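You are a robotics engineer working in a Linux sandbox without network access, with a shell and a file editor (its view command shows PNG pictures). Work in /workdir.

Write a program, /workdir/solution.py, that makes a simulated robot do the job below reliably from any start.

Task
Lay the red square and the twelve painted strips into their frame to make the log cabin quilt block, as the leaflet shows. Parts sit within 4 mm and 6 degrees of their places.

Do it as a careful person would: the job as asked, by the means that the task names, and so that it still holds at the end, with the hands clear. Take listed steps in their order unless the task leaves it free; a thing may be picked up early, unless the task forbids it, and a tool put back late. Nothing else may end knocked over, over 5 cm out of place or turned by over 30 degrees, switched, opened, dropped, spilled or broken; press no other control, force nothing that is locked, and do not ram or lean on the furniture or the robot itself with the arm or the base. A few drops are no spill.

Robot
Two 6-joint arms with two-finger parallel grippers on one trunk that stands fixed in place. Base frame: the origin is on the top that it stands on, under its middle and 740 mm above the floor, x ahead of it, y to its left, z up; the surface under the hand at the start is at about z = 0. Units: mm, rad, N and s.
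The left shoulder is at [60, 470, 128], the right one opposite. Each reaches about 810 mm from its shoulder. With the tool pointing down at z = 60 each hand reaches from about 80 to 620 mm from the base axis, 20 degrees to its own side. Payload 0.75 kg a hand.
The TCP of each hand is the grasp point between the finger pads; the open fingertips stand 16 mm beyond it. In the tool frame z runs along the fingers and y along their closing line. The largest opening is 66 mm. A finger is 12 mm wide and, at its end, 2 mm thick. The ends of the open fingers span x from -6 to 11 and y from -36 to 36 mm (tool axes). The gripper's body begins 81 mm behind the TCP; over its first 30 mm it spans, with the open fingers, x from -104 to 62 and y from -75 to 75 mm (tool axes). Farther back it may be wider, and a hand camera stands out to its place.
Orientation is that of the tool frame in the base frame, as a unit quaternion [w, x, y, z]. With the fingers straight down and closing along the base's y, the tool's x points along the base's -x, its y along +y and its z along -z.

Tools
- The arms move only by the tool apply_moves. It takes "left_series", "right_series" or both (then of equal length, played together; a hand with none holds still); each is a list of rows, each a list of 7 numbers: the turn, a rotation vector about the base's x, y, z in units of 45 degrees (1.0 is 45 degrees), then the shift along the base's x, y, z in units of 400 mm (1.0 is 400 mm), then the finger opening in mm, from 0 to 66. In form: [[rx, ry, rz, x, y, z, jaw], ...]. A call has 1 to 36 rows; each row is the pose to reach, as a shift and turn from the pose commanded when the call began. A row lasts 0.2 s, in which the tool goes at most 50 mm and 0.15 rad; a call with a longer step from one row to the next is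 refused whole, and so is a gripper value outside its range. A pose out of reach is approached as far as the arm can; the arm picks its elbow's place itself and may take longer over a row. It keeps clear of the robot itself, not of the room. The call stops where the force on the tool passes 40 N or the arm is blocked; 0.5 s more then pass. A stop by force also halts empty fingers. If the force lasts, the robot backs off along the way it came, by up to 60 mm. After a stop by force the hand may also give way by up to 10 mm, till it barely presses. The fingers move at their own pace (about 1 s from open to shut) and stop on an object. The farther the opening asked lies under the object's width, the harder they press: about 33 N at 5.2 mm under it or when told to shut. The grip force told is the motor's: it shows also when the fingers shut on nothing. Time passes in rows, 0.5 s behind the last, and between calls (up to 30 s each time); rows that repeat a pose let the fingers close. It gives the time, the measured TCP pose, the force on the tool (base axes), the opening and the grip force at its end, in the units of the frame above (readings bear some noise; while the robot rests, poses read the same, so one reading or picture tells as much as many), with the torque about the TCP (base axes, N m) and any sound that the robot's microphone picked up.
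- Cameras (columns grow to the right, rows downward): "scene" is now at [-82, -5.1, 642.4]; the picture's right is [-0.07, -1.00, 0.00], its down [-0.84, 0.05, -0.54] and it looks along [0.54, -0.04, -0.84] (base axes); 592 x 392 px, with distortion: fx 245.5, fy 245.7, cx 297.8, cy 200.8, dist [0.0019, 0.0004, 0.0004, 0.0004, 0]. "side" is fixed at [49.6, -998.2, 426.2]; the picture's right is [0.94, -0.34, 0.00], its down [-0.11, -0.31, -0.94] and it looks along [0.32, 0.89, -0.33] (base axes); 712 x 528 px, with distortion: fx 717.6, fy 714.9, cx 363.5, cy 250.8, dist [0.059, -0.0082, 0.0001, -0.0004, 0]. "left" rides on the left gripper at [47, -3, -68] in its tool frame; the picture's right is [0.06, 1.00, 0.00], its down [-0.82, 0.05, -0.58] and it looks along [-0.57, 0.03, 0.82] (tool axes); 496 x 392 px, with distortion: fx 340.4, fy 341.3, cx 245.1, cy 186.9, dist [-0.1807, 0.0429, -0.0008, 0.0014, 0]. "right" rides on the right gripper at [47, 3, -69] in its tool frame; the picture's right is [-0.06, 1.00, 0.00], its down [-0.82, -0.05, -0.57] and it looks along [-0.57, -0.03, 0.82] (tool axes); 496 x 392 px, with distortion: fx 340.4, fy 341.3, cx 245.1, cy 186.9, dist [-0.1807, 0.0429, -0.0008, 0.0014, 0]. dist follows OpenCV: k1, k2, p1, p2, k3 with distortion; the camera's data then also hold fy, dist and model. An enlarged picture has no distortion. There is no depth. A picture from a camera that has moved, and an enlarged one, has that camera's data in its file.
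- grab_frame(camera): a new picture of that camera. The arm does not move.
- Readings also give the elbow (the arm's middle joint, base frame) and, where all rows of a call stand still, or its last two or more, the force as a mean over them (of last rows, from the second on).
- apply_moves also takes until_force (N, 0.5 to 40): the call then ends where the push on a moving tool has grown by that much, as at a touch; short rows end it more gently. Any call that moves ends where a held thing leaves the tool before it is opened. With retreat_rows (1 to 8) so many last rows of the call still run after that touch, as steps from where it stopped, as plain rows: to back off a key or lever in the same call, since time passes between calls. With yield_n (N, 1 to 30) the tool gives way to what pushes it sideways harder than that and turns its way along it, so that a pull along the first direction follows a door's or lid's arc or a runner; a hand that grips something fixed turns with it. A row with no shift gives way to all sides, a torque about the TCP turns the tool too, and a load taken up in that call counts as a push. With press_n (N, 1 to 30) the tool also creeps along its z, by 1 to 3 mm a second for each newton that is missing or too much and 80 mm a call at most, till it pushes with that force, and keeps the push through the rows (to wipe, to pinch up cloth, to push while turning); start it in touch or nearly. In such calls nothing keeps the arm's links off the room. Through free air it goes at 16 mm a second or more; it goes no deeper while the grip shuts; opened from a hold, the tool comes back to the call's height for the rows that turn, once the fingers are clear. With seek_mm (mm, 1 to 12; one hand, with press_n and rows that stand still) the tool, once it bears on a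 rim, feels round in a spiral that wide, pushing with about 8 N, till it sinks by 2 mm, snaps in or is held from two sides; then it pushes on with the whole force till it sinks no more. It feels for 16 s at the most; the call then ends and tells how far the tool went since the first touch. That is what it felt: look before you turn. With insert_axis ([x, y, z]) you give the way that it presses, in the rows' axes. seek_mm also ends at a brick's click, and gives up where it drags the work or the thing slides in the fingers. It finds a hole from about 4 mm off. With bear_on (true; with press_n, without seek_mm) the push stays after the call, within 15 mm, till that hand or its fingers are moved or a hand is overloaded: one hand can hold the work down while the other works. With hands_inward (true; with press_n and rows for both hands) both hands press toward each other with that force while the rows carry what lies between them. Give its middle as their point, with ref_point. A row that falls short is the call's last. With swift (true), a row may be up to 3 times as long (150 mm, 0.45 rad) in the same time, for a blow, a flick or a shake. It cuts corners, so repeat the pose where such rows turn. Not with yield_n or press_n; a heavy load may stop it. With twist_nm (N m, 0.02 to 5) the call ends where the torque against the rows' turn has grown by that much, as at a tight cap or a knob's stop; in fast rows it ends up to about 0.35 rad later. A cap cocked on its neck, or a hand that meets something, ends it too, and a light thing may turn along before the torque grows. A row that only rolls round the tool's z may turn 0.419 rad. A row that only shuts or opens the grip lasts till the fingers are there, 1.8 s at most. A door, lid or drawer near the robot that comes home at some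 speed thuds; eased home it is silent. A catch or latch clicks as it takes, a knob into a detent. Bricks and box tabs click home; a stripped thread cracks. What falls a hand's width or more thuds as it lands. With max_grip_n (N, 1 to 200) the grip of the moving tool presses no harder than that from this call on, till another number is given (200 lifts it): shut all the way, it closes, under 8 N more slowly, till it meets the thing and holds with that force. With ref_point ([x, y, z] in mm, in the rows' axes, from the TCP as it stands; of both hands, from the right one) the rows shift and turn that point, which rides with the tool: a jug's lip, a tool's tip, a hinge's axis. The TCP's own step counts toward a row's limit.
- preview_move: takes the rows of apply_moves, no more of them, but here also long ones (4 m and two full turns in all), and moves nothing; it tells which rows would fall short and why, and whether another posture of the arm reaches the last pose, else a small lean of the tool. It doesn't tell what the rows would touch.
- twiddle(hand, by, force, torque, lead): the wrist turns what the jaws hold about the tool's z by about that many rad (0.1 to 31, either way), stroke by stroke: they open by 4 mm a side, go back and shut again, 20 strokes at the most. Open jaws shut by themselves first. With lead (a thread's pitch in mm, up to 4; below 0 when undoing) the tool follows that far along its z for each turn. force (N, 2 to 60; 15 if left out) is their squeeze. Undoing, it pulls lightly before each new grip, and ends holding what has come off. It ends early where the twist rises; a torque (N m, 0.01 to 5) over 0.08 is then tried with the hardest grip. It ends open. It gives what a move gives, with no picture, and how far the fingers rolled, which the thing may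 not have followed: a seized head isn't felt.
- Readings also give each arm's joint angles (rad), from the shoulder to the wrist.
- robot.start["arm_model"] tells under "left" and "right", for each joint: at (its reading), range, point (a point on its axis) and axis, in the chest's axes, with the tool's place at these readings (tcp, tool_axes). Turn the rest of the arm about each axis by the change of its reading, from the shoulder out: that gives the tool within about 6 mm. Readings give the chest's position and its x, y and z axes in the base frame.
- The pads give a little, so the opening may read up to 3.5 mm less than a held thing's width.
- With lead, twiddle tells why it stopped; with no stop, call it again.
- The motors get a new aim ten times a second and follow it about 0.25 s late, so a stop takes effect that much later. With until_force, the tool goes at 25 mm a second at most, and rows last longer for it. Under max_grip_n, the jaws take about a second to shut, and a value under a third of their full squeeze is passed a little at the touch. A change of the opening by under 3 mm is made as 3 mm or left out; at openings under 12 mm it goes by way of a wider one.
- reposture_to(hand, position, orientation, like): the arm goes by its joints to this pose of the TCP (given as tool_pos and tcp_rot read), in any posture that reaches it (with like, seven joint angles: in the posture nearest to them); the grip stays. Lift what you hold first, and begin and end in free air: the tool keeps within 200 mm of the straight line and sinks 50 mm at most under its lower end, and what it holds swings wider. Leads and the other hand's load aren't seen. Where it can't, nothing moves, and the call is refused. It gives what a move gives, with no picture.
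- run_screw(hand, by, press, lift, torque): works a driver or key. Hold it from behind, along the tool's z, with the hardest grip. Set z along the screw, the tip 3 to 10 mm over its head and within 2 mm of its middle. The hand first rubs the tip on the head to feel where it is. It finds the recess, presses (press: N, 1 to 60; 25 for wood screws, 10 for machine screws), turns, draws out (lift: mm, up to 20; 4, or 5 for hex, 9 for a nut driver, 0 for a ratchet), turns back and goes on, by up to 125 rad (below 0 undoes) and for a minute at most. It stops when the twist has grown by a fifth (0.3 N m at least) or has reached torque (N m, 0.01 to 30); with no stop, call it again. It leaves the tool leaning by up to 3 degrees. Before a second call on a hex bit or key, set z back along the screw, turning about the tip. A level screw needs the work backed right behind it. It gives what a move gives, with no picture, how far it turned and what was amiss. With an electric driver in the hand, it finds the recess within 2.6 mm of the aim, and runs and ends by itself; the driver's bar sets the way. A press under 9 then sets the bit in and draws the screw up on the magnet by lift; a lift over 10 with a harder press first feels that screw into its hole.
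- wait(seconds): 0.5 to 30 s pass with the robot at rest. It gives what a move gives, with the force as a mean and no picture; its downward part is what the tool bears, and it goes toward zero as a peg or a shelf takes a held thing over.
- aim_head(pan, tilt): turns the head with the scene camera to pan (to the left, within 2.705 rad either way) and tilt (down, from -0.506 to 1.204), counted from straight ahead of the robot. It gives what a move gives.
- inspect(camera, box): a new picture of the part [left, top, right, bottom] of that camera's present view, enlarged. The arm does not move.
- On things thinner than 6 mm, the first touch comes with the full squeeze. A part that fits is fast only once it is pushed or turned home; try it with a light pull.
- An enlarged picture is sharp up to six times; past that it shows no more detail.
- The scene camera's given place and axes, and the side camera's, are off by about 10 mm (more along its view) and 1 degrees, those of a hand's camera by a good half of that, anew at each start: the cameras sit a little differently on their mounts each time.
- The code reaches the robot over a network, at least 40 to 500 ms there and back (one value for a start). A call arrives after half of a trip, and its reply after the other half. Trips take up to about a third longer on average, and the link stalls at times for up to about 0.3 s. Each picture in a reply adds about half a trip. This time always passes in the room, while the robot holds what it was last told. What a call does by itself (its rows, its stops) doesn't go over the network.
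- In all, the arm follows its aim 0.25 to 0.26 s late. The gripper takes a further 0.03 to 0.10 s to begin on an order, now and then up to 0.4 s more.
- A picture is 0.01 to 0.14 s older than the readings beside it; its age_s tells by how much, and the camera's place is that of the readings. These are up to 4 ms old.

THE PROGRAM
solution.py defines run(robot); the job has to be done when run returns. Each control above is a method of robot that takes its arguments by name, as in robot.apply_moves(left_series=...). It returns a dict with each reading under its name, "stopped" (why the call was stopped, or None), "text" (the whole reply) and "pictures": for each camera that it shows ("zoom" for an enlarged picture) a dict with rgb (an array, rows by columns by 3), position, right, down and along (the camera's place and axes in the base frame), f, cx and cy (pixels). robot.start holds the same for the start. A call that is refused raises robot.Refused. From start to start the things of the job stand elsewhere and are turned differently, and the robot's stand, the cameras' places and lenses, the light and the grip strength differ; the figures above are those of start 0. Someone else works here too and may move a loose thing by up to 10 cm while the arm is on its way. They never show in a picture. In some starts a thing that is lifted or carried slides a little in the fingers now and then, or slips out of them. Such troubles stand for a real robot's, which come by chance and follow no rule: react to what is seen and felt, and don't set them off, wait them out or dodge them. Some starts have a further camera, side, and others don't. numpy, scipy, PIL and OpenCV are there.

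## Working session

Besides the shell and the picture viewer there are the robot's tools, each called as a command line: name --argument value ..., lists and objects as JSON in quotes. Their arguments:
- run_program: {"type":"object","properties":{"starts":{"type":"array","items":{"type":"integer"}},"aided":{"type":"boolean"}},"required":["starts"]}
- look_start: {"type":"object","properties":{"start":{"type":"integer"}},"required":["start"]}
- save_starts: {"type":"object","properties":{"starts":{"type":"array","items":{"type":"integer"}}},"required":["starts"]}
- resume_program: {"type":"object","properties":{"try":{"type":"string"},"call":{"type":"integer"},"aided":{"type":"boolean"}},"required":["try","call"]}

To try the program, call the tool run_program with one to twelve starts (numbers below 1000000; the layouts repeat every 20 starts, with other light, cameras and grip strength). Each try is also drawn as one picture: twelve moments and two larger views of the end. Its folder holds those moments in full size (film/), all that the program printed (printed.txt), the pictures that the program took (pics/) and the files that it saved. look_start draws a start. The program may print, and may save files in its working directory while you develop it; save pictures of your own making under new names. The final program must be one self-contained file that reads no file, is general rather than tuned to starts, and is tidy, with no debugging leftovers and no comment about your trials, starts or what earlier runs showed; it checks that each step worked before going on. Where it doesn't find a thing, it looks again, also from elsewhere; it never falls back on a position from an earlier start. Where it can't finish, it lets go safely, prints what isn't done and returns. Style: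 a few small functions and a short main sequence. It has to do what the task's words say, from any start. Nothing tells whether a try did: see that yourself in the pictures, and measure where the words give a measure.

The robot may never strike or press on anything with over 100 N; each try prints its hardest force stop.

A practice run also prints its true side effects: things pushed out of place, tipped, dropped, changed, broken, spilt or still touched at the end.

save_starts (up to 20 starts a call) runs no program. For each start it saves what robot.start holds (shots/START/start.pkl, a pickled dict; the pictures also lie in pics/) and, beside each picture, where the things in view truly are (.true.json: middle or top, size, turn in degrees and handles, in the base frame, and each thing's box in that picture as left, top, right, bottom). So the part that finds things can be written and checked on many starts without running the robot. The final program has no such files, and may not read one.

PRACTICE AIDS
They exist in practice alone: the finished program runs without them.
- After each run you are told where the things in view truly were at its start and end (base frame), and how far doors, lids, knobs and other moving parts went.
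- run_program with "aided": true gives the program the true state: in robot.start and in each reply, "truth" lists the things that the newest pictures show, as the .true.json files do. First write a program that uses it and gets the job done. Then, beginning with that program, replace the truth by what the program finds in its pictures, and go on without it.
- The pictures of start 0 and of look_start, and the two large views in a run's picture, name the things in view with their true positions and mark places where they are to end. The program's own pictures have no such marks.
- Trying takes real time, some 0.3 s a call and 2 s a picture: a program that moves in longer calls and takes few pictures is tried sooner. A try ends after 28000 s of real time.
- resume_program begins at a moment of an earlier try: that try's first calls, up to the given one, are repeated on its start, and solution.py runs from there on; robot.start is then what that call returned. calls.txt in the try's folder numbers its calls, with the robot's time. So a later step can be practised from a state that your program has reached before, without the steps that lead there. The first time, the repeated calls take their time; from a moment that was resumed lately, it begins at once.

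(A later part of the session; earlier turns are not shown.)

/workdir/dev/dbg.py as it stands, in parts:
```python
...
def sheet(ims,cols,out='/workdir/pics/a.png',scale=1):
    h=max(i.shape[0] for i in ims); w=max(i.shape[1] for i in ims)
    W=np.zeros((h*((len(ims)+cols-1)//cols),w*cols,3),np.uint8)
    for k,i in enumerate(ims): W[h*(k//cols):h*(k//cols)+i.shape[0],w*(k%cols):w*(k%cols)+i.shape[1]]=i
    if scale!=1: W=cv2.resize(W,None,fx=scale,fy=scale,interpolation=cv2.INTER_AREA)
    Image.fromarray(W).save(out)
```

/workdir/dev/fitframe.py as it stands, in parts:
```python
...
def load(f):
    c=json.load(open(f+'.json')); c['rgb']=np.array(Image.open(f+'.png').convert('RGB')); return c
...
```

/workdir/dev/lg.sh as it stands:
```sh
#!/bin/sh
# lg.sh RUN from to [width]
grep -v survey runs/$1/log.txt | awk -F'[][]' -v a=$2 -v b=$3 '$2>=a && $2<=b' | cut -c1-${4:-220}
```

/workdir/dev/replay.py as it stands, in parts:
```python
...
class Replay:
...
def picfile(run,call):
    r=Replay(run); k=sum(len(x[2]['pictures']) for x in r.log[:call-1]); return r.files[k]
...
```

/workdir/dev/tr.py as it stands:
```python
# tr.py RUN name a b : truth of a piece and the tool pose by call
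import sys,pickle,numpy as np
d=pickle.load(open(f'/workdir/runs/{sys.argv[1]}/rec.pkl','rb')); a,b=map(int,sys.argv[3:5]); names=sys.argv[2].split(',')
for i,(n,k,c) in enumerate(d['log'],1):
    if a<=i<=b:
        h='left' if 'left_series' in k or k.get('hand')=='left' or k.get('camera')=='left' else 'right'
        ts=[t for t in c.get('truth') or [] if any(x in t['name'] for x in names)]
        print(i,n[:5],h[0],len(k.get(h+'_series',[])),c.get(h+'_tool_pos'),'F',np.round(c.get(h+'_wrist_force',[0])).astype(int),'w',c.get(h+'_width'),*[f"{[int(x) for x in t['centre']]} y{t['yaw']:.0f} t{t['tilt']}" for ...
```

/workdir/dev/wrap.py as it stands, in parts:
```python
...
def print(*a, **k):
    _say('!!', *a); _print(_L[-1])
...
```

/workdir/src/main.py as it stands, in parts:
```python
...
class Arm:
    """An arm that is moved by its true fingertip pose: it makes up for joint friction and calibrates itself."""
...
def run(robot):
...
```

run_program --starts '[501,503,505,506,508,509,510,511,514,515,517,519]' --aided true

```text
start 501: the program ran to its end; ended at 635 s after 349 calls; force stops 0; side effects: none; picture: runs/018_start501/film.png
truly, at the start (base frame, mm): quilt block frame middle [314.0, 34.0, 23.0], turned 4.0 degrees; center square middle [204.0, 218.0, 21.0], turned 32.0 degrees; short cream strip middle [192.0, -183.0, 21.0], turned -22.0 degrees; long cream strip middle [230.0, 366.0, 21.0], turned -128.0 degrees; short teal strip middle [246.0, -303.0, 21.0], turned -178.0 degrees; long teal strip middle [483.0, -422.0, 21.0], turned -131.0 degrees; short yellow strip middle [435.0, 180.0, 21.0], turned 178.0 degrees; long yellow strip middle [380.0, -165.0, 21.0], turned 165.0 degrees; short blue strip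 middle [435.0, 235.0, 21.0], turned -178.0 degrees; long blue strip middle [341.0, -451.0, 11.0], turned -2.0 degrees; short pink strip middle [440.0, 290.0, 21.0], turned -179.0 degrees; long pink strip middle [450.0, -215.0, 21.0], turned 179.0 degrees; short purple strip middle [489.0, 375.0, 21.0], turned 176.0 degrees; long purple strip middle [492.0, -328.0, 21.0], turned -175.0 degrees; barn quilt project board middle [375.0, 10.0, 7.0], turned -90.0 degrees; log cabin leaflet middle [705.0, 11.0, 133.0], turned -92.0 degrees
truly, at the end (base frame, mm): quilt block frame middle [314.0, 34.0, 23.0], turned 4.0 degrees; center square middle [314.0, 34.0, 32.0], turned 4.0 degrees; short cream strip middle [317.0, 1.0, 32.0], turned 4.0 degrees; long cream strip middle [347.0, 26.0, 32.0], turned -86.0 degrees; short teal strip middle [322.0, 68.0, 32.0], turned 4.0 degrees; long teal strip middle [281.0, 31.0, 32.0], turned -86.0 degrees; short yellow strip middle [319.0, -21.0, 32.0], turned -176.0 degrees; long yellow strip middle [370.0, 27.0, 32.0], turned -85.0 degrees; short blue strip middle [321.0, 89.0, 32.0], turned -176.0 degrees; long blue strip middle [260.0, 29.0, 32.0], turned 94.0 degrees; short pink strip middle [321.0, -43.0, 32.0], turned -176.0 degrees; long pink strip middle [392.0, 29.0, 32.0], turned 95.0 degrees; short purple strip middle [320.0, 112.0, 32.0], turned -176.0 degrees; long purple strip middle [237.0, 28.0, 32.0], turned -86.0 degrees; loom shuttle middle [630.0, -693.0, 109.0], turned -90.0 degrees; red cloth weight middle [663.0, 338.0, 50.0], turned 90.0 degrees
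[349] !! The block is laid.

start 503: the program ran to its end; ended at 648 s after 346 calls; force stops 0; side effects: none; picture: runs/018_start503/film.png
truly, at the start (base frame, mm): quilt block frame middle [390.0, -90.0, 23.0], turned 90.0 degrees; center square middle [267.0, 152.0, 21.0], turned -122.0 degrees; short cream strip middle [208.0, -296.0, 21.0], turned -35.0 degrees; long cream strip middle [210.0, 33.0, 21.0], turned -68.0 degrees; short teal strip middle [217.0, -68.0, 21.0], turned -70.0 degrees; long teal strip middle [365.0, -497.0, 21.0], turned 22.0 degrees; short yellow strip middle [503.0, 81.0, 21.0], turned 7.0 degrees; long yellow strip middle [486.0, -260.0, 21.0], turned 180.0 degrees; short blue strip middle [435.0, 135.0, 21.0], turned -178.0 degrees; long blue strip middle [421.0, -318.0, 21.0], turned 164.0 degrees; short pink strip middle [356.0, 245.0, 21.0], turned -176.0 degrees; long pink strip middle [531.0, -389.0, 21.0], turned -91.0 degrees; short purple strip middle [395.0, 300.0, 21.0], turned -180.0 degrees; long purple strip middle [405.0, -425.0, 21.0], turned 179.0 degrees; barn quilt project board middle [375.0, -90.0, 7.0], turned -90.0 degrees; red cloth weight middle [663.0, 238.0, 50.0], turned 90.0 degrees
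truly, at the end (base frame, mm): quilt block frame middle [390.0, -90.0, 23.0], turned 90.0 degrees; center square middle [390.0, -90.0, 32.0], turned 90.0 degrees; short cream strip middle [390.0, -123.0, 32.0], turned 0.0 degrees; long cream strip middle [423.0, -101.0, 32.0], turned -90.0 degrees; short teal strip middle [401.0, -57.0, 32.0], turned 180.0 degrees; long teal strip middle [357.0, -90.0, 32.0], turned 90.0 degrees; short yellow strip middle [390.0, -145.0, 32.0], turned 180.0 degrees; long yellow strip middle [445.0, -101.0, 32.0], turned -90.0 degrees; short blue strip middle [401.0, -35.0, 32.0], turned 0.0 degrees; long blue strip middle [336.0, -90.0, 32.0], turned -90.0 degrees; short pink strip middle [391.0, -167.0, 32.0], turned 0.0 degrees; long pink strip middle [467.0, -102.0, 32.0], turned -90.0 degrees; short purple strip middle [402.0, -13.0, 32.0], turned 180.0 degrees; long purple strip middle [313.0, -90.0, 32.0], turned -90.0 degrees; barn quilt project board middle [375.0, -90.0, 7.0], turned -90.0 degrees
truly, parts that move: dress form turns from 0 (shut) to 360 (open) degrees: -0 at the start, -0 to -0 on the way, -0 at the end
[346] !! The block is laid.

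start 505: the program ran to its end; ended at 755 s after 391 calls; force stops 0; side effects: none; picture: runs/018_start505/film.png
truly, at the start (base frame, mm): quilt block frame middle [390.0, -90.0, 23.0], turned 90.0 degrees; center square middle [241.0, 88.0, 21.0], turned 131.0 degrees; short cream strip middle [237.0, -123.0, 21.0], turned 129.0 degrees; long cream strip middle [205.0, 166.0, 21.0], turned 43.0 degrees; short teal strip middle [186.0, -285.0, 21.0], turned 160.0 degrees; long teal strip middle [430.0, -539.0, 18.0], turned 147.0 degrees; short yellow strip middle [378.0, 59.0, 21.0], turned -174.0 degrees; long yellow strip middle [435.0, -260.0, 21.0], turned 180.0 degrees; short blue strip middle [463.0, 267.0, 21.0], turned 125.0 degrees; long blue strip middle [440.0, -370.0, 21.0], turned -178.0 degrees; short pink strip middle [549.0, -90.0, 21.0], turned 82.0 degrees; long pink strip middle [450.0, -315.0, 21.0], turned 179.0 degrees; short purple strip middle [316.0, 288.0, 21.0], turned 180.0 degrees; long purple strip middle [405.0, -425.0, 21.0], turned 179.0 degrees; barn quilt project board middle [375.0, -90.0, 7.0], turned -90.0 degrees; red cloth weight middle [663.0, 238.0, 50.0], turned 90.0 degrees
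truly, at the end (base frame, mm): quilt block frame middle [391.0, -90.0, 23.0], turned 90.0 degrees; center square middle [391.0, -89.0, 32.0], turned -180.0 degrees; short cream strip middle [391.0, -122.0, 32.0], turned 0.0 degrees; long cream strip middle [424.0, -100.0, 32.0], turned 90.0 degrees; short teal strip middle [402.0, -56.0, 32.0], turned 180.0 degrees; long teal strip middle [358.0, -89.0, 32.0], turned -90.0 degrees; short yellow strip middle [391.0, -144.0, 32.0], turned 0.0 degrees; long yellow strip middle [446.0, -100.0, 32.0], turned -90.0 degrees; short blue strip middle [402.0, -35.0, 32.0], turned 180.0 degrees; long blue strip middle [337.0, -90.0, 32.0], turned -90.0 degrees; short pink strip middle [392.0, -166.0, 32.0], turned 180.0 degrees; long pink strip middle [469.0, -100.0, 32.0], turned -90.0 degrees; short purple strip middle [403.0, -13.0, 32.0], turned -180.0 degrees; long purple strip middle [315.0, -89.0, 32.0], turned -90.0 degrees; barn quilt project board middle [375.0, -90.0, 7.0], turned -90.0 degrees; dress form middle [650.0, 620.0, 424.0], turned to -0.0 degrees (shut 0.0, open 360.0)
truly, parts that move: dress form turns from 0 (shut) to 360 (open) degrees: -0 at the start, -0 to -0 on the way, -0 at the end
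[71] !! NUDGE 6.5 [5.1 -43.5] [-0. -1.]
[205] !! NUDGE 4.4 [65.6 13.5] [1. -0.]
[297] !! the right arm stopped: stopped in row 8 (right hand): the held thing left the tool; the commanded pose is now the measured one
[352] !! NUDGE 2.5 [-65.5 76.7] [-1. 0.]
[391] !! The block is laid.

start 506: the program ran to its end; ended at 780 s after 391 calls; force stops 0; side effects: none; picture: runs/018_start506/film.png
truly, at the start (base frame, mm): quilt block frame middle [390.0, -90.0, 23.0], turned 90.0 degrees; center square middle [252.0, 243.0, 21.0], turned -114.0 degrees; short cream strip middle [214.0, -288.0, 21.0], turned -122.0 degrees; long cream strip middle [197.0, 61.0, 21.0], turned -63.0 degrees; short teal strip middle [244.0, -392.0, 21.0], turned 53.0 degrees; long teal strip middle [380.0, -514.0, 21.0], turned 84.0 degrees; short yellow strip middle [507.0, 41.0, 21.0], turned -1.0 degrees; long yellow strip middle [435.0, -260.0, 21.0], turned 180.0 degrees; short blue strip middle [435.0, 135.0, 21.0], turned -178.0 degrees; long blue strip middle [433.0, -380.0, 21.0], turned -1.0 degrees; short pink strip middle [391.0, 232.0, 21.0], turned -170.0 degrees; long pink strip middle [442.0, -533.0, 20.0], turned 79.0 degrees; short purple strip middle [341.0, 354.0, 20.0], turned -90.0 degrees; long purple strip middle [323.0, -392.0, 21.0], turned 78.0 degrees; barn quilt project board middle [375.0, -90.0, 7.0], turned -90.0 degrees; log cabin leaflet middle [696.0, -118.0, 133.0], turned -90.0 degrees
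truly, at the end (base frame, mm): quilt block frame middle [390.0, -91.0, 23.0], turned 90.0 degrees; center square middle [390.0, -91.0, 32.0], turned 0.0 degrees; short cream strip middle [390.0, -124.0, 32.0], turned -180.0 degrees; long cream strip middle [423.0, -102.0, 32.0], turned -90.0 degrees; short teal strip middle [401.0, -59.0, 32.0], turned 0.0 degrees; long teal strip middle [358.0, -91.0, 32.0], turned -90.0 degrees; short yellow strip middle [391.0, -146.0, 32.0], turned 180.0 degrees; long yellow strip middle [445.0, -103.0, 32.0], turned -90.0 degrees; short blue strip middle [402.0, -37.0, 32.0], turned 0.0 degrees; long blue strip middle [336.0, -91.0, 32.0], turned 90.0 degrees; short pink strip middle [391.0, -168.0, 32.0], turned 0.0 degrees; long pink strip middle [468.0, -103.0, 32.0], turned -90.0 degrees; short purple strip middle [402.0, -14.0, 32.0], turned 180.0 degrees; long purple strip middle [313.0, -91.0, 32.0], turned 90.0 degrees; barn quilt project board middle [375.0, -90.0, 7.0], turned -90.0 degrees
truly, parts that move: dress form turns from 0 (shut) to 360 (open) degrees: -0 at the start, -0 to -0 on the way, -0 at the end
[92] !! NUDGE 2.4 [-21.6 -33.8] [-1. 0.]
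[148] !! NUDGE 3.3 [-43.5 29.3] [-1. 0.]
[391] !! The block is laid.

start 508: the program ran to its end; ended at 645 s after 355 calls; force stops 0; side effects: none; picture: runs/018_start508/film.png
truly, at the start (base frame, mm): quilt block frame middle [390.0, -90.0, 23.0], turned 90.0 degrees; center square middle [298.0, 146.0, 21.0], turned -35.0 degrees; short cream strip middle [231.0, -283.0, 21.0], turned -164.0 degrees; long cream strip middle [230.0, -44.0, 21.0], turned 109.0 degrees; short teal strip middle [190.0, -340.0, 21.0], turned 169.0 degrees; long teal strip middle [445.0, -535.0, 19.0], turned 141.0 degrees; short yellow strip middle [420.0, 62.0, 21.0], turned 160.0 degrees; long yellow strip middle [340.0, -301.0, 21.0], turned -100.0 degrees; short blue strip middle [435.0, 135.0, 21.0], turned -178.0 degrees; long blue strip middle [440.0, -370.0, 21.0], turned -178.0 degrees; short pink strip middle [413.0, 223.0, 21.0], turned -24.0 degrees; long pink strip middle [450.0, -315.0, 21.0], turned 179.0 degrees; short purple strip middle [395.0, 300.0, 21.0], turned -180.0 degrees; long purple strip middle [333.0, -451.0, 21.0], turned 6.0 degrees; barn quilt project board middle [375.0, -90.0, 7.0], turned -90.0 degrees; red cloth weight middle [663.0, 238.0, 50.0], turned 90.0 degrees
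truly, at the end (base frame, mm): quilt block frame middle [390.0, -90.0, 23.0], turned 90.0 degrees; center square middle [390.0, -90.0, 32.0], turned 90.0 degrees; short cream strip middle [390.0, -123.0, 32.0], turned 180.0 degrees; long cream strip middle [423.0, -101.0, 32.0], turned 90.0 degrees; short teal strip middle [401.0, -57.0, 32.0], turned 0.0 degrees; long teal strip middle [357.0, -90.0, 32.0], turned -90.0 degrees; short yellow strip middle [391.0, -145.0, 32.0], turned 0.0 degrees; long yellow strip middle [445.0, -101.0, 32.0], turned -90.0 degrees; short blue strip middle [401.0, -35.0, 32.0], turned 180.0 degrees; long blue strip middle [336.0, -90.0, 32.0], turned -90.0 degrees; short pink strip middle [391.0, -167.0, 32.0], turned 180.0 degrees; long pink strip middle [468.0, -101.0, 32.0], turned -90.0 degrees; short purple strip middle [401.0, -13.0, 32.0], turned 180.0 degrees; long purple strip middle [313.0, -90.0, 32.0], turned 90.0 degrees; barn quilt project board middle [375.0, -90.0, 7.0], turned -90.0 degrees
truly, parts that move: dress form turns from 0 (shut) to 360 (open) degrees: -0 at the start, -0 to -0 on the way, -0 at the end
[237] !! NUDGE 4.8 [-65.6 6. ] [-1. 0.]
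[355] !! The block is laid.

start 509: the program ran to its end; ended at 837 s after 385 calls; force stops 0; side effects: none; picture: runs/018_start509/film.png
truly, at the start (base frame, mm): quilt block frame middle [428.0, -17.0, 23.0], turned -175.0 degrees; center square middle [204.0, 106.0, 21.0], turned 119.0 degrees; short cream strip middle [233.0, -186.0, 21.0], turned -171.0 degrees; long cream strip middle [199.0, 208.0, 21.0], turned 68.0 degrees; short teal strip middle [230.0, -115.0, 21.0], turned -73.0 degrees; long teal strip middle [399.0, -473.0, 21.0], turned -118.0 degrees; short yellow strip middle [316.0, 169.0, 21.0], turned 32.0 degrees; long yellow strip middle [436.0, -193.0, 21.0], turned 176.0 degrees; short blue strip middle [435.0, 185.0, 21.0], turned -178.0 degrees; long blue strip middle [440.0, -320.0, 21.0], turned -178.0 degrees; short pink strip middle [378.0, 301.0, 21.0], turned -6.0 degrees; long pink strip middle [450.0, -265.0, 21.0], turned 179.0 degrees; short purple strip middle [395.0, 350.0, 21.0], turned -180.0 degrees; long purple strip middle [405.0, -375.0, 21.0], turned 179.0 degrees; barn quilt project board middle [375.0, -40.0, 7.0], turned -90.0 degrees; red cloth weight middle [663.0, 288.0, 50.0], turned 90.0 degrees
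truly, at the end (base frame, mm): quilt block frame middle [428.0, -17.0, 23.0], turned -175.0 degrees; center square middle [428.0, -17.0, 32.0], turned 5.0 degrees; short cream strip middle [431.0, -50.0, 32.0], turned -175.0 degrees; long cream strip middle [462.0, -25.0, 32.0], turned -85.0 degrees; short teal strip middle [436.0, 16.0, 32.0], turned 5.0 degrees; long teal strip middle [396.0, -20.0, 32.0], turned -85.0 degrees; short yellow strip middle [433.0, -72.0, 32.0], turned -175.0 degrees; long yellow strip middle [484.0, -24.0, 32.0], turned 95.0 degrees; short blue strip middle [435.0, 38.0, 32.0], turned 5.0 degrees; long blue strip middle [374.0, -22.0, 32.0], turned -85.0 degrees; short pink strip middle [435.0, -94.0, 32.0], turned -175.0 degrees; long pink strip middle [506.0, -22.0, 32.0], turned 95.0 degrees; short purple strip middle [433.0, 60.0, 32.0], turned -175.0 degrees; long purple strip middle [351.0, -23.0, 32.0], turned -86.0 degrees
truly, parts that move: dress form turns from 0 (shut) to 360 (open) degrees: -0 at the start, -0 to -0 on the way, -0 at the end
[74] !! NUDGE 2.9 [-21.5 -33.3] [-1. 0.]
[130] !! NUDGE 2.9 [6.6 43.5] [0. 1.]
[163] !! NUDGE 2.7 [-43.6 8.8] [-1. 0.]
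[385] !! The block is laid.

start 510: the program ran to its end; ended at 847 s after 410 calls; force stops 0; side effects: none; picture: runs/018_start510/film.png
truly, at the start (base frame, mm): quilt block frame middle [390.0, -90.0, 23.0], turned 90.0 degrees; center square middle [190.0, 203.0, 21.0], turned -129.0 degrees; short cream strip middle [266.0, -234.0, 21.0], turned 52.0 degrees; long cream strip middle [290.0, 262.0, 21.0], turned -6.0 degrees; short teal strip middle [257.0, -412.0, 21.0], turned 80.0 degrees; long teal strip middle [473.0, -521.0, 21.0], turned -61.0 degrees; short yellow strip middle [319.0, 117.0, 21.0], turned -157.0 degrees; long yellow strip middle [330.0, -299.0, 21.0], turned 82.0 degrees; short blue strip middle [541.0, -21.0, 21.0], turned -76.0 degrees; long blue strip middle [440.0, -370.0, 21.0], turned -178.0 degrees; short pink strip middle [440.0, 190.0, 21.0], turned -179.0 degrees; long pink strip middle [450.0, -315.0, 21.0], turned 179.0 degrees; short purple strip middle [485.0, 132.0, 21.0], turned 6.0 degrees; long purple strip middle [405.0, -425.0, 21.0], turned 179.0 degrees; barn quilt project board middle [375.0, -90.0, 7.0], turned -90.0 degrees; red cloth weight middle [663.0, 238.0, 50.0], turned 90.0 degrees
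truly, at the end (base frame, mm): quilt block frame middle [390.0, -90.0, 23.0], turned 90.0 degrees; center square middle [390.0, -90.0, 32.0], turned -90.0 degrees; short cream strip middle [390.0, -123.0, 32.0], turned 0.0 degrees; long cream strip middle [423.0, -101.0, 32.0], turned -90.0 degrees; short teal strip middle [401.0, -58.0, 32.0], turned -180.0 degrees; long teal strip middle [358.0, -90.0, 32.0], turned 90.0 degrees; short yellow strip middle [391.0, -145.0, 32.0], turned 0.0 degrees; long yellow strip middle [445.0, -101.0, 32.0], turned 90.0 degrees; short blue strip middle [401.0, -35.0, 32.0], turned 0.0 degrees; long blue strip middle [336.0, -90.0, 32.0], turned -90.0 degrees; short pink strip middle [391.0, -167.0, 32.0], turned 0.0 degrees; long pink strip middle [468.0, -101.0, 32.0], turned -90.0 degrees; short purple strip middle [402.0, -14.0, 32.0], turned 0.0 degrees; long purple strip middle [314.0, -90.0, 32.0], turned -90.0 degrees; barn quilt project board middle [375.0, -90.0, 7.0], turned -90.0 degrees
truly, parts that move: dress form turns from 0 (shut) to 360 (open) degrees: -0 at the start, -0 to -0 on the way, -0 at the end
[58] !! NUDGE 3.1 [-1.3 -21.6] [-0. -1.]
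[93] !! NUDGE 3.5 [0.1 -43.6] [-0. -1.]
[141] !! NUDGE 2.8 [43.5 -12.5] [1. -0.]
[268] !! NUDGE 3.8 [25. 65.5] [-0. 1.]
[410] !! The block is laid.

start 511: the program ran to its end; ended at 820 s after 445 calls; force stops 0; side effects: none; picture: runs/018_start511/film.png
truly, at the start (base frame, mm): quilt block frame middle [424.0, -116.0, 23.0], turned 174.0 degrees; center square middle [222.0, 70.0, 21.0], turned -15.0 degrees; short cream strip middle [190.0, -76.0, 21.0], turned 86.0 degrees; long cream strip middle [225.0, 255.0, 21.0], turned -139.0 degrees; short teal strip middle [216.0, -214.0, 21.0], turned 40.0 degrees; long teal strip middle [527.0, -441.0, 21.0], turned 103.0 degrees; short yellow strip middle [397.0, 57.0, 21.0], turned -135.0 degrees; long yellow strip middle [376.0, -275.0, 21.0], turned 10.0 degrees; short blue strip middle [449.0, 193.0, 21.0], turned 132.0 degrees; long blue strip middle [345.0, -374.0, 21.0], turned -168.0 degrees; short pink strip middle [535.0, 183.0, 21.0], turned -105.0 degrees; long pink strip middle [420.0, -542.0, 16.0], turned -11.0 degrees; short purple strip middle [327.0, 333.0, 21.0], turned -117.0 degrees; long purple strip middle [405.0, -425.0, 21.0], turned 179.0 degrees; barn quilt project board middle [375.0, -90.0, 7.0], turned -90.0 degrees; log cabin leaflet middle [692.0, -97.0, 133.0], turned -87.0 degrees
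truly, at the end (base frame, mm): quilt block frame middle [424.0, -116.0, 23.0], turned 173.0 degrees; center square middle [425.0, -116.0, 32.0], turned -6.0 degrees; short cream strip middle [421.0, -148.0, 32.0], turned -6.0 degrees; long cream strip middle [456.0, -131.0, 32.0], turned -96.0 degrees; short teal strip middle [439.0, -85.0, 32.0], turned -7.0 degrees; long teal strip middle [392.0, -112.0, 32.0], turned -96.0 degrees; short yellow strip middle [419.0, -171.0, 32.0], turned 173.0 degrees; long yellow strip middle [478.0, -133.0, 32.0], turned 84.0 degrees; short blue strip middle [442.0, -63.0, 32.0], turned -7.0 degrees; long blue strip middle [371.0, -110.0, 32.0], turned -96.0 degrees; short pink strip middle [416.0, -193.0, 32.0], turned 174.0 degrees; long pink strip middle [500.0, -136.0, 32.0], turned 83.0 degrees; short purple strip middle [445.0, -41.0, 32.0], turned 173.0 degrees; long purple strip middle [349.0, -107.0, 32.0], turned -97.0 degrees; barn quilt project board middle [375.0, -90.0, 7.0], turned -90.0 degrees
truly, parts that move: dress form turns from 0 (shut) to 360 (open) degrees: -0 at the start, -0 to -0 on the way, -0 at the end
[71] !! NUDGE 3.5 [21.5 -32.8] [1. -0.]
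[166] !! NUDGE 4.1 [-43.5 6.9] [-1. 0.]
[264] !! NUDGE 6.0 [5.2 -65.5] [-0. -1.]
[341] !! NUDGE 2.8 [-65.5 -77.7] [-1. 0.]
[380] !! NUDGE 3.1 [-65.5 -77.2] [-1. 0.]
[445] !! The block is laid.

start 514: the program ran to its end; ended at 925 s after 515 calls; force stops 0; side effects: none; picture: runs/018_start514/film.png
truly, at the start (base frame, mm): quilt block frame middle [388.0, -103.0, 23.0], turned 92.0 degrees; center square middle [194.0, -143.0, 21.0], turned -40.0 degrees; short cream strip middle [240.0, -326.0, 21.0], turned -12.0 degrees; long cream strip middle [251.0, 244.0, 21.0], turned 179.0 degrees; short teal strip middle [277.0, -437.0, 21.0], turned -94.0 degrees; long teal strip middle [490.0, -518.0, 21.0], turned -169.0 degrees; short yellow strip middle [428.0, 68.0, 21.0], turned 179.0 degrees; long yellow strip middle [458.0, -273.0, 21.0], turned -160.0 degrees; short blue strip middle [430.0, 211.0, 21.0], turned -114.0 degrees; long blue strip middle [445.0, -381.0, 21.0], turned -177.0 degrees; short pink strip middle [521.0, 181.0, 21.0], turned -92.0 degrees; long pink strip middle [454.0, -326.0, 21.0], turned -180.0 degrees; short purple strip middle [382.0, 287.0, 21.0], turned -178.0 degrees; long purple strip middle [412.0, -437.0, 21.0], turned -180.0 degrees; barn quilt project board middle [373.0, -103.0, 7.0], turned -88.0 degrees; red cloth weight middle [663.0, 238.0, 50.0], turned 90.0 degrees
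truly, at the end (base frame, mm): quilt block frame middle [388.0, -103.0, 23.0], turned 92.0 degrees; center square middle [388.0, -103.0, 32.0], turned 2.0 degrees; short cream strip middle [389.0, -136.0, 32.0], turned 2.0 degrees; long cream strip middle [421.0, -113.0, 32.0], turned 92.0 degrees; short teal strip middle [398.0, -70.0, 32.0], turned -178.0 degrees; long teal strip middle [355.0, -103.0, 32.0], turned -88.0 degrees; short yellow strip middle [390.0, -157.0, 32.0], turned 1.0 degrees; long yellow strip middle [444.0, -112.0, 32.0], turned -88.0 degrees; short blue strip middle [398.0, -48.0, 32.0], turned -179.0 degrees; long blue strip middle [334.0, -104.0, 32.0], turned -88.0 degrees; short pink strip middle [391.0, -180.0, 32.0], turned -178.0 degrees; long pink strip middle [466.0, -112.0, 32.0], turned -88.0 degrees; short purple strip middle [397.0, -25.0, 32.0], turned -178.0 degrees; long purple strip middle [311.0, -105.0, 32.0], turned -89.0 degrees; barn quilt project board middle [373.0, -103.0, 7.0], turned -88.0 degrees
truly, parts that move: dress form turns from 0 (shut) to 360 (open) degrees: -0 at the start, -0 to -0 on the way, -0 at the end
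[137] !! NUDGE 4.1 [17.2 43.5] [0. 1.]
[230] !! NUDGE 2.5 [65.6 -24.5] [1. -0.]
[245] !! NUDGE 2.5 [-43.5 -56. ] [-1. 0.]
[258] !! NUDGE 2.7 [65.5 -50.2] [1. -0.]
[299] !! NUDGE 4.4 [-0.4 -65.5] [-0. -1.]
[311] !! NUDGE 3.0 [54.6 -65.5] [-0. -1.]
[322] !! NUDGE 2.9 [-3.8 65.5] [-0. 1.]
[357] !! NUDGE 10.7 [-65.6 2.7] [-1. 0.]
[379] !! the left arm stopped: stopped in row 18 (left hand): the held thing left the tool; the commanded pose is now the measured one
[409] !! NUDGE 3.1 [-54. 65.5] [-0. 1.]
[477] !! NUDGE 2.6 [-65.5 16.5] [-1. 0.]
[515] !! The block is laid.

start 515: the program ran to its end; ended at 796 s after 423 calls; force stops 0; side effects: none; picture: runs/018_start515/film.png
truly, at the start (base frame, mm): quilt block frame middle [411.0, -83.0, 23.0], turned 82.0 degrees; center square middle [181.0, 56.0, 19.0], turned 81.0 degrees; short cream strip middle [225.0, -259.0, 21.0], turned 64.0 degrees; long cream strip middle [235.0, 195.0, 21.0], turned 28.0 degrees; short teal strip middle [234.0, -333.0, 21.0], turned -180.0 degrees; long teal strip middle [438.0, -536.0, 19.0], turned -123.0 degrees; short yellow strip middle [509.0, 75.0, 21.0], turned -156.0 degrees; long yellow strip middle [508.0, -230.0, 21.0], turned -179.0 degrees; short blue strip middle [435.0, 135.0, 21.0], turned -178.0 degrees; long blue strip middle [489.0, -379.0, 21.0], turned 178.0 degrees; short pink strip middle [506.0, 241.0, 21.0], turned 28.0 degrees; long pink strip middle [419.0, -319.0, 21.0], turned -11.0 degrees; short purple strip middle [328.0, 274.0, 21.0], turned -88.0 degrees; long purple strip middle [405.0, -425.0, 21.0], turned 179.0 degrees; barn quilt project board middle [375.0, -90.0, 7.0], turned -90.0 degrees; red cloth weight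 middle [663.0, 238.0, 50.0], turned 90.0 degrees
truly, at the end (base frame, mm): quilt block frame middle [411.0, -83.0, 23.0], turned 82.0 degrees; center square middle [411.0, -83.0, 32.0], turned 172.0 degrees; short cream strip middle [407.0, -116.0, 32.0], turned -8.0 degrees; long cream strip middle [442.0, -98.0, 32.0], turned -98.0 degrees; short teal strip middle [426.0, -52.0, 32.0], turned 172.0 degrees; long teal strip middle [379.0, -79.0, 32.0], turned -98.0 degrees; short yellow strip middle [404.0, -138.0, 32.0], turned 172.0 degrees; long yellow strip middle [464.0, -102.0, 32.0], turned -97.0 degrees; short blue strip middle [430.0, -31.0, 32.0], turned -8.0 degrees; long blue strip middle [357.0, -76.0, 32.0], turned -98.0 degrees; short pink strip middle [401.0, -160.0, 32.0], turned 172.0 degrees; long pink strip middle [486.0, -105.0, 32.0], turned 82.0 degrees; short purple strip middle [433.0, -9.0, 32.0], turned 172.0 degrees; long purple strip middle [335.0, -73.0, 32.0], turned -98.0 degrees; barn quilt project board middle [375.0, -90.0, 7.0], turned -90.0 degrees; dress form middle [650.0, 620.0, 424.0], turned to -0.0 degrees (shut 0.0, open 360.0)
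truly, parts that move: dress form turns from 0 (shut) to 360 (open) degrees: -0 at the start, -0 to -0 on the way, -0 at the end
[75] !! NUDGE 2.8 [3.3 -43.5] [-0. -1.]
[126] !! NUDGE 2.5 [33.1 21.6] [-0. 1.]
[164] !! NUDGE 2.4 [43.6 32.9] [1. -0.]
[423] !! The block is laid.

start 517: the program ran to its end; ended at 625 s after 358 calls; force stops 0; side effects: none; picture: runs/018_start517/film.png
truly, at the start (base frame, mm): quilt block frame middle [390.0, 10.0, 23.0], turned 90.0 degrees; center square middle [220.0, 322.0, 21.0], turned -130.0 degrees; short cream strip middle [245.0, -117.0, 21.0], turned 129.0 degrees; long cream strip middle [217.0, 216.0, 21.0], turned 93.0 degrees; short teal strip middle [186.0, -54.0, 21.0], turned -109.0 degrees; long teal strip middle [321.0, -328.0, 21.0], turned -146.0 degrees; short yellow strip middle [528.0, 34.0, 21.0], turned -76.0 degrees; long yellow strip middle [381.0, -154.0, 21.0], turned -169.0 degrees; short blue strip middle [435.0, 235.0, 21.0], turned -178.0 degrees; long blue strip middle [469.0, -303.0, 21.0], turned -176.0 degrees; short pink strip middle [440.0, 290.0, 21.0], turned -179.0 degrees; long pink strip middle [410.0, -223.0, 21.0], turned -178.0 degrees; short purple strip middle [395.0, 400.0, 21.0], turned -180.0 degrees; long purple strip middle [452.0, -440.0, 17.0], turned -10.0 degrees; barn quilt project board middle [375.0, 10.0, 7.0], turned -90.0 degrees; log cabin leaflet middle [726.0, 4.0, 133.0], turned -89.0 degrees
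truly, at the end (base frame, mm): quilt block frame middle [390.0, 10.0, 23.0], turned 90.0 degrees; center square middle [391.0, 10.0, 32.0], turned -180.0 degrees; short cream strip middle [391.0, -23.0, 32.0], turned 0.0 degrees; long cream strip middle [424.0, -1.0, 32.0], turned 90.0 degrees; short teal strip middle [402.0, 43.0, 32.0], turned -180.0 degrees; long teal strip middle [358.0, 9.0, 32.0], turned -90.0 degrees; short yellow strip middle [391.0, -45.0, 32.0], turned 0.0 degrees; long yellow strip middle [445.0, -1.0, 32.0], turned 90.0 degrees; short blue strip middle [401.0, 64.0, 32.0], turned -180.0 degrees; long blue strip middle [336.0, 9.0, 32.0], turned -90.0 degrees; short pink strip middle [391.0, -67.0, 32.0], turned 0.0 degrees; long pink strip middle [467.0, -2.0, 32.0], turned -90.0 degrees; short purple strip middle [402.0, 87.0, 32.0], turned 180.0 degrees; long purple strip middle [313.0, 9.0, 32.0], turned 90.0 degrees; loom shuttle middle [630.0, -693.0, 109.0], turned -90.0 degrees; red cloth weight middle [663.0, 338.0, 50.0], turned 90.0 degrees
[125] !! NUDGE 3.5 [13.4 43.5] [0. 1.]
[358] !! The block is laid.

start 519: the program ran to its end; ended at 767 s after 433 calls; force stops 0; side effects: none; picture: runs/018_start519/film.png
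truly, at the start (base frame, mm): quilt block frame middle [390.0, -90.0, 23.0], turned 90.0 degrees; center square middle [244.0, 291.0, 21.0], turned -44.0 degrees; short cream strip middle [220.0, -232.0, 21.0], turned -13.0 degrees; long cream strip middle [253.0, 96.0, 21.0], turned -144.0 degrees; short teal strip middle [290.0, -247.0, 21.0], turned -174.0 degrees; long teal strip middle [387.0, -499.0, 21.0], turned 44.0 degrees; short yellow strip middle [329.0, 97.0, 21.0], turned 103.0 degrees; long yellow strip middle [435.0, -260.0, 21.0], turned 180.0 degrees; short blue strip middle [435.0, 135.0, 21.0], turned -178.0 degrees; long blue strip middle [440.0, -370.0, 21.0], turned -178.0 degrees; short pink strip middle [550.0, 92.0, 21.0], turned -91.0 degrees; long pink strip middle [450.0, -315.0, 21.0], turned 179.0 degrees; short purple strip middle [376.0, 275.0, 21.0], turned 180.0 degrees; long purple strip middle [405.0, -425.0, 21.0], turned 179.0 degrees; barn quilt project board middle [375.0, -90.0, 7.0], turned -90.0 degrees; red cloth weight middle [663.0, 238.0, 50.0], turned 90.0 degrees
truly, at the end (base frame, mm): quilt block frame middle [390.0, -91.0, 23.0], turned 90.0 degrees; center square middle [390.0, -91.0, 32.0], turned -90.0 degrees; short cream strip middle [390.0, -124.0, 32.0], turned 0.0 degrees; long cream strip middle [423.0, -102.0, 32.0], turned -90.0 degrees; short teal strip middle [401.0, -58.0, 32.0], turned -180.0 degrees; long teal strip middle [358.0, -91.0, 32.0], turned 90.0 degrees; short yellow strip middle [391.0, -146.0, 32.0], turned 0.0 degrees; long yellow strip middle [445.0, -102.0, 32.0], turned -90.0 degrees; short blue strip middle [402.0, -37.0, 32.0], turned 0.0 degrees; long blue strip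 middle [336.0, -91.0, 32.0], turned -90.0 degrees; short pink strip middle [391.0, -168.0, 32.0], turned 0.0 degrees; long pink strip middle [468.0, -102.0, 32.0], turned -90.0 degrees; short purple strip middle [402.0, -13.0, 32.0], turned 180.0 degrees; long purple strip middle [314.0, -91.0, 32.0], turned -90.0 degrees; barn quilt project board middle [375.0, -90.0, 7.0], turned -90.0 degrees
truly, parts that move: dress form turns from 0 (shut) to 360 (open) degrees: -0 at the start, -0 to -0 on the way, -0 at the end
[82] !! NUDGE 2.7 [-6.2 -43.6] [-0. -1.]
[118] !! NUDGE 3.2 [43.6 -15.3] [1. -0.]
[251] !! the right arm stopped: stopped in row 8 (right hand): the held thing left the tool; the commanded pose is now the measured one
[280] !! the left arm stopped: it fell short
[383] !! NUDGE 2.7 [-65.5 77. ] [-1. 0.]
[402] !! the right arm stopped: stopped in row 7 (right hand): the held thing left the tool; the commanded pose is now the measured one
[433] !! The block is laid.
```

```bash
cd /workdir; sh dev/lg.sh 018_start519 246 292 | sed 's/ frame:.*//; s/ red(.*//' | cut -c1-170; python dev/tr.py 018_start519 "short blue,long blue" 276 283 | cut -c1-160; python - <<'E'
import pickle,numpy as np
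np.set_printoptions(precision=2,suppress=True,linewidth=200)
d=pickle.load(open('runs/018_start519/rec.pkl','rb'))
for i,(n,k,c) in enumerate(d['log'],1):
    if 277<=i<=282: print(i,n,c.get('left_joint angles'))
    if i==280: r=np.array(k['left_series']); print(np.c_[r[:,:3]*45,r[:,3:6]*400][::2]); print(c['text'][-400:])
E
```

```text
[246] sight right True at [440.2 -375.6 36.3] innov [-0.2 0. 0.1 -0. 0. -0. ] fix [-0.2 0. 0.1 -0. 0. -0. ] lblu:68/0.99 lpin:43/0.98 lpur:22/1.00
[249] move right [439.4 -375.7 21.9] n 3 err [-1.1 0.3 -1.1 -0.1 0.4 0.1] F-2
[250] jaw 0 20.5
[251] !! the right arm stopped: stopped in row 8 (right hand): the held thing left the tool; the commanded pose is now the measured one
[252] jaw 5.0 6.0
[258] BLOCK frame [388.7 -95.1 24. ] 0.1 tilt 0 m0.97
[260] sight right True at [379.4 -377.1 74.2] innov [0. -0.1 -0.1 -0.1 0.1 -0. ] fix [-0. -0.1 -0.1 -0.1 0.1 -0. ] lblu:121/0.99 lpin:143/1.00 lpur:150/0.99
[262] sight right True at [438.2 -375.6 37.9] innov [-0.3 0. -0. -0. 0.1 -0. ] fix [-0.3 -0. -0. -0. 0.1 -0. ] lblu:65/1.00 lpin:44/1.00 lpur:24/1.00
[263] move right [439.1 -375.6 21.9] n 1 err [0.9 -0.2 0. 0. 0. 0.1] F3
[264] jaw 0 20.5
[265] PICKED right lblu [439.1 -375.6 20.4] 1.4 tilt 0 m1.00 grip [0. 0. 1.5] lean 0 roll 0 hold [0.9 0. 1. ]
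[267] sight right True at [327.1 -94.8 74. ] innov [-0. 0.1 -0.3 -0. 0. -0. ] fix [-0. 0.1 -0.3 -0. 0. -0. ]
[267] hold [0.9 0. 2. ] rot [-0. -0.6 0. ] w 20.5
[269] sight right True at [327.1 -94.5 53.5] innov [-0.1 -0.1 0.1 0. -0. 0. ] fix [-0.1 -0.1 0.1 0. -0. 0. ]
[269] hold [0.8 0. 1.1] rot [-0. -0.4 0. ] w 20.5
[270] move right [327.4 -94.4 41.1] n 1 err [0. 0.1 -0.8 -0. -0.1 -0.2] F2
[271] sight right True at [327.3 -94.4 40. ] innov [-0.2 -0.3 -0.1 -0.1 0. 0. ] fix [-0.2 -0.2 -0.1 -0.1 0. 0. ]
[271] hold [0.8 0. 1.3] rot [-0. 0.1 0. ] w 20.5
[273] move right [333.3 -94.4 41.1] n 2 err [0.8 0.4 0.7 0.2 0.1 0.3] F-4
[274] jaw 25.0 24.5
[279] BLOCK frame [388.7 -95. 24. ] 0.1 tilt 0 m0.98
[280] !! the left arm stopped: it fell short
[286] BLOCK frame [388.7 -95.1 24. ] 0.1 tilt 0 m0.96
[288] sight left False at [548. 106.9 58.1] innov [0. 0. 0. 0. 0. 0.] fix [0. 0. 0. 0. 0. 0.] spin:0/0.00 spur:0/0.00
[291] sight left True at [452.1 177.3 159.6] innov [0.1 -0.4 0.2 -0.1 0. 0. ] fix [0. -0.2 0.1 -0.1 0. 0. ]
[291] REPLAN left spin [547.8 87.7 20.4] 89.2 tilt 0 m0.00 grip [19.8 0. 2.2] lean -20 roll 0 hold False
276 apply r 5 [334.0, -88.7, 92.6] F [ 0  0 -3] w 24.5 [402, -34, 32] y0 t0 [336, -90, 32] y-90 t0 
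277 apply r 22 [283.0, -463.3, 237.9] F [ 1  2 -3] w 24.5 [402, -34, 32] y0 t0 [336, -90, 32] y-90 t0 
278 repos r 0 [279.8, -470.1, 219.2] F [1 0 4] w 24.5 [402, -34, 32] y0 t0 [336, -90, 32] y-90 t0 
279 inspe r 0 None F [0] w None [402, -34, 32] y0 t0 [336, -90, 32] y-90 t0 
280 apply l 22 [556.1, 120.2, 72.2] F [ 3  0 -1] w 66.0 [402, -34, 32] y0 t0 [336, -90, 32] y-90 t0 
281 apply l 22 [282.8, 478.9, 234.6] F [ 0  0 -3] w 66.0 [402, -34, 32] y0 t0 [336, -90, 32] y-90 t0 
282 repos l 0 [280.5, 469.8, 217.8] F [ 5 -1  2] w 66.0 [402, -34, 32] y0 t0 [336, -90, 32] y-90 t0 
283 inspe r 0 None F [0] w None [402, -34, 32] y0 t0 [336, -90, 32] y-90 t0 
277 apply_moves [0.0, -0.454, 0.0, 2.049, 0.0, 1.559, -0.007]
278 reposture_to [0.0, -0.454, 0.0, 2.049, 0.0, 1.559, -0.007]
279 inspect None
280 apply_moves [0.543, 1.131, 0.0, 0.223, 0.223, 1.705, 2.054]
[[  -0.04   -0.29   -0.07    5.8    -3.6     1.6 ]
 [  -0.94    0.13    3.54   18.37  -18.67   -3.47]
 [  -2.24    1.13   10.49   42.43  -47.89  -13.01]
 [  -3.3     2.72   20.23   75.77  -89.12  -26.61]
 [  -3.83    4.63   31.94  115.16 -138.78  -43.46]
 [  -3.97    6.58   44.55  156.89 -192.18  -62.41]
 [  -4.08    8.41   56.87  197.1  -244.23  -81.9 ]
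 [  -4.68    9.94   67.8   231.85 -289.92 -100.09]
 [  -6.63   10.93   76.43  257.29 -324.62 -115.17]
 [  -9.62   11.41   82.04  271.47 -345.41 -124.48]
 [ -11.02   11.59   84.    275.91 -352.26 -127.66]]
rce: [0.6, -1.5, 2.3]
right_ft_torque: [0.06, 0.01, 0.06]
right_width: 24.5
right_gripper_force: 0.1
right_joint angles: [-0.002, -0.457, 0.0, 2.046, 0.0, 1.562, -0.003]
right_elbow: [-19.0, -470.0, 424.1]
left joints allow a turn about the tool's z of: [5.061, -0.873]
chest position: [-0.1, -0.1, 128.2]
chest axes: [[1.0, 0.0, 0.0], [0.0, 1.0, 0.0], [0.0, 0.0, 1.0]]
head pan, tilt: [-0.12, 0.948]
281 apply_moves [0.03, -0.387, 0.0, 1.944, -0.079, 1.682, -0.054]
282 reposture_to [0.003, -0.445, 0.0, 2.039, -0.002, 1.567, -0.005]
```

```bash
cd /workdir; python dev/a3.py runs/018_* | cut -c1-150
```

```text
501 294 lpin r -10 | held   -2   -1   10    0    0 | open   -2   -1    0    0    0 | risen   -3   -0   -0    0    0 | cmd err [-0.4 -0.2 -0.6 -0.3] 2 
505 66 scre r  -0 | held    0    1   10    0    1 | open   -2    5    0   -7    0 | risen   -2    5    0   -7    0 | cmd err [-0.5  0.2  1.1 -0.3] 3 -
505 200 lyel r   0 | held    0    1   10    0    0 | open   -1    3    0   -2    0 | risen   -1    3    0   -2    0 | cmd err [ 0.2  0.5 -0.1 -0.1] 2 
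508 232 lblu r   0 | held    0    0    8    0    0 | open    0    4    0    1    0 | risen    0    4    0    1    0 | cmd err [-0.3 -0.1 -0.2  0.1] 2 
509 69 scre r   0 | held    1   -1    8    0    2 | open    3   -0    0   -1    0 | risen    3   -0    0   -1    0 | cmd err [ 0.9 -0.8 -1.2 -0. ] 3 -
510 88 scre r   0 | held   -2    0    8    0    1 | open    0    3    0   -1    0 | risen    0    3    0   -1    0 | cmd err [-1.5 -0.5 -0.6 -0.2] 3 -
510 136 lcre r  -0 | held   -1    0   10    0    2 | open   -3    2    0    1    0 | risen   -3    2    0    1    0 | cmd err [ 0.2 -0.2  0.1 -0. ] 1 
510 263 sblu l -30 | held   -1    1   10    0    0 | open   -1    3    0    1    0 | risen   -1    3    0    1    0 | cmd err [-0.5  0.5 -0.6  0.1] 2 
511 66 scre r   0 | held   -0   -1    8   -1    1 | open   -3   -0    0   -1    0 | risen   -3   -0    0   -1    0 | cmd err [ 0.5 -0.4  0.9  0.2] 3 -
511 161 ltea r  -0 | held   -0    0   10   -1    0 | open   -1    3    0    1    0 | risen   -1    3    0    1    0 | cmd err [-0.1  0.1 -0.5 -0.2] 2 
511 334 spin r   0 | held    3   -1   10    0    1 | open    3    1    0    0    0 | risen    3    1    0    0    0 | cmd err [ 1.  -0.3 -0.7  0.2] 2 
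514 132 stea r   0 | held   -1   -0   10    0    1 | open   -2    3    0    2    0 | risen   -2    3    0    2    0 | cmd err [-0.4 -0.1  0.4 -0. ] 2 
514 352 lblu r   0 | held   -0    0   10   -1    0 | open    0   10    0    0    0 | risen    0   10    0    0    0 | cmd err [-0.4  0.  -0.5 -0.1] 2 
514 402 spin r   0 | held    2   -2   12   -1  179 | open    3   -0    0    0  180 | risen    3   -0    0    0  180 | cmd err [-0.1 -1.   0.7 -0.3] 2 
517 120 stea r  20 | held    0    1    8    0    1 | open    1    3    0    0    0 | risen    1    3    0    0    0 | cmd err [ 0.1  0.2 -0.9  0.1] 2 
519 113 lcre r  10 | held    0    1   10    0    0 | open    0    3    0    1    0 | risen    0    3    0    1    0 | cmd err [ 0.5  0.7  1.3 -0.5] 4 
156
held [-0.1 -0.3  8.5 -0.1  1.7] [ 0.9  0.7  2.2  0.4 14.3]
drop [ 0.   0.6 -8.  -0.  -0.6] [0.8 1.3 2.2 1.  0.7]
rise [-0.   0.  -0.1 -0.   0. ] [0.2 0.1 0.3 0.1 0. ]
cmd [ 0.1  0.1 -0.2  0.   0.   0. ] [0.6 0.6 0.7 0.2 0.2 0.2]
```

```bash
cd /workdir/dev; python - <<'E'
from dbg import *
import os
a=Image.open(picfile('018_start514',515)).convert('RGB'); b=Image.open(picfile('018_start514',401 if 0 else 391)).convert('RGB') if 0 else None
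R=Replay('018_start514'); ns=[i for i,c in enumerate(R.log,1) if c[0]=='grab_frame' and 385<i<400]; print(ns)
ims=[np.array(a.resize((600,int(600*a.size[1]/a.size[0]))))]+[np.array(Image.open(picfile('018_start514',n)).convert('RGB')) for n in ns[:2]]
sheet(ims,3)
E
python tr.py 018_start514 "short pink" 376 392 | cut -c1-130
timeout 500 python - <<'E'
from dbg import *
import os; os.chdir('/tmp')
old=S.Arm.step_to
def st(arm,goal):
    if R.i==279:
        import pickle; r=arm.robot; arm.robot=None; pickle.dump((arm,goal,last[0]),open('/tmp/arm519.pkl','wb')); arm.robot=r
    return old(arm,goal)
S.Arm.step_to=st; last=[0]; om=S.Arm.move
def mv(arm,T,within=None): last[0]=T; return om(arm,T,within)
S.Arm.move=mv; S._print=lambda *a:None
R=Replay('018_start519',280)
try: S.run(R)
except Done: print('ok',R.i)
E
```

```text
[388, 390, 395, 397, 399]
376 apply l 4 [524.7, 181.8, 37.9] F [ 4 -3 -3] w 36.0 [521, 181, 21] y-92 t0 
377 apply l 2 [526.2, 180.5, 40.7] F [13 -8  0] w 20.5 [525, 180, 21] y-92 t0 
378 apply l 8 [525.2, 180.1, 90.0] F [ 0  0 -4] w 20.5 [524, 180, 70] y-92 t0 
379 apply l 18 [126.7, 14.3, 81.8] F [ 0  2 -1] w 0.0 [139, 11, 8] y-90 t180 stopped in row 18 (left hand): the held thing left th
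380 apply l 2 [127.1, 13.6, 81.7] F [ 0 -3  1] w 6.0 [139, 11, 8] y-90 t180 
381 apply l 22 [267.4, 481.8, 233.4] F [-4 -2 -5] w 6.0 [139, 11, 8] y-90 t180 
382 repos l 0 [279.4, 471.5, 220.4] F [1 1 3] w 6.0 [139, 11, 8] y-90 t180 
383 inspe r 0 None F [0] w None [139, 11, 8] y-90 t180 
384 inspe r 0 None F [0] w None [139, 11, 8] y-90 t180 
385 inspe r 0 None F [0] w None [139, 11, 8] y-90 t180 
386 inspe r 0 None F [0] w None [139, 11, 8] y-90 t180 
387 apply r 23 [137.2, -43.0, 91.7] F [-1 -8  0] w 66.0 [139, 11, 8] y-90 t180 
388 grab_ r 0 None F [0] w None [139, 11, 8] y-90 t180 
389 apply r 9 [138.6, 20.1, 39.9] F [ -1 -10   0] w 36.0 [139, 11, 8] y-90 t180 
390 grab_ r 0 None F [0] w None [139, 11, 8] y-90 t180 
391 apply r 5 [137.3, 19.9, 24.2] F [1 1 2] w 36.0 [139, 11, 8] y-90 t180 
392 apply r 2 [137.2, 19.6, 23.8] F [1 2 6] w 20.5 [139, 11, 8] y-89 t180 
ok 280
```

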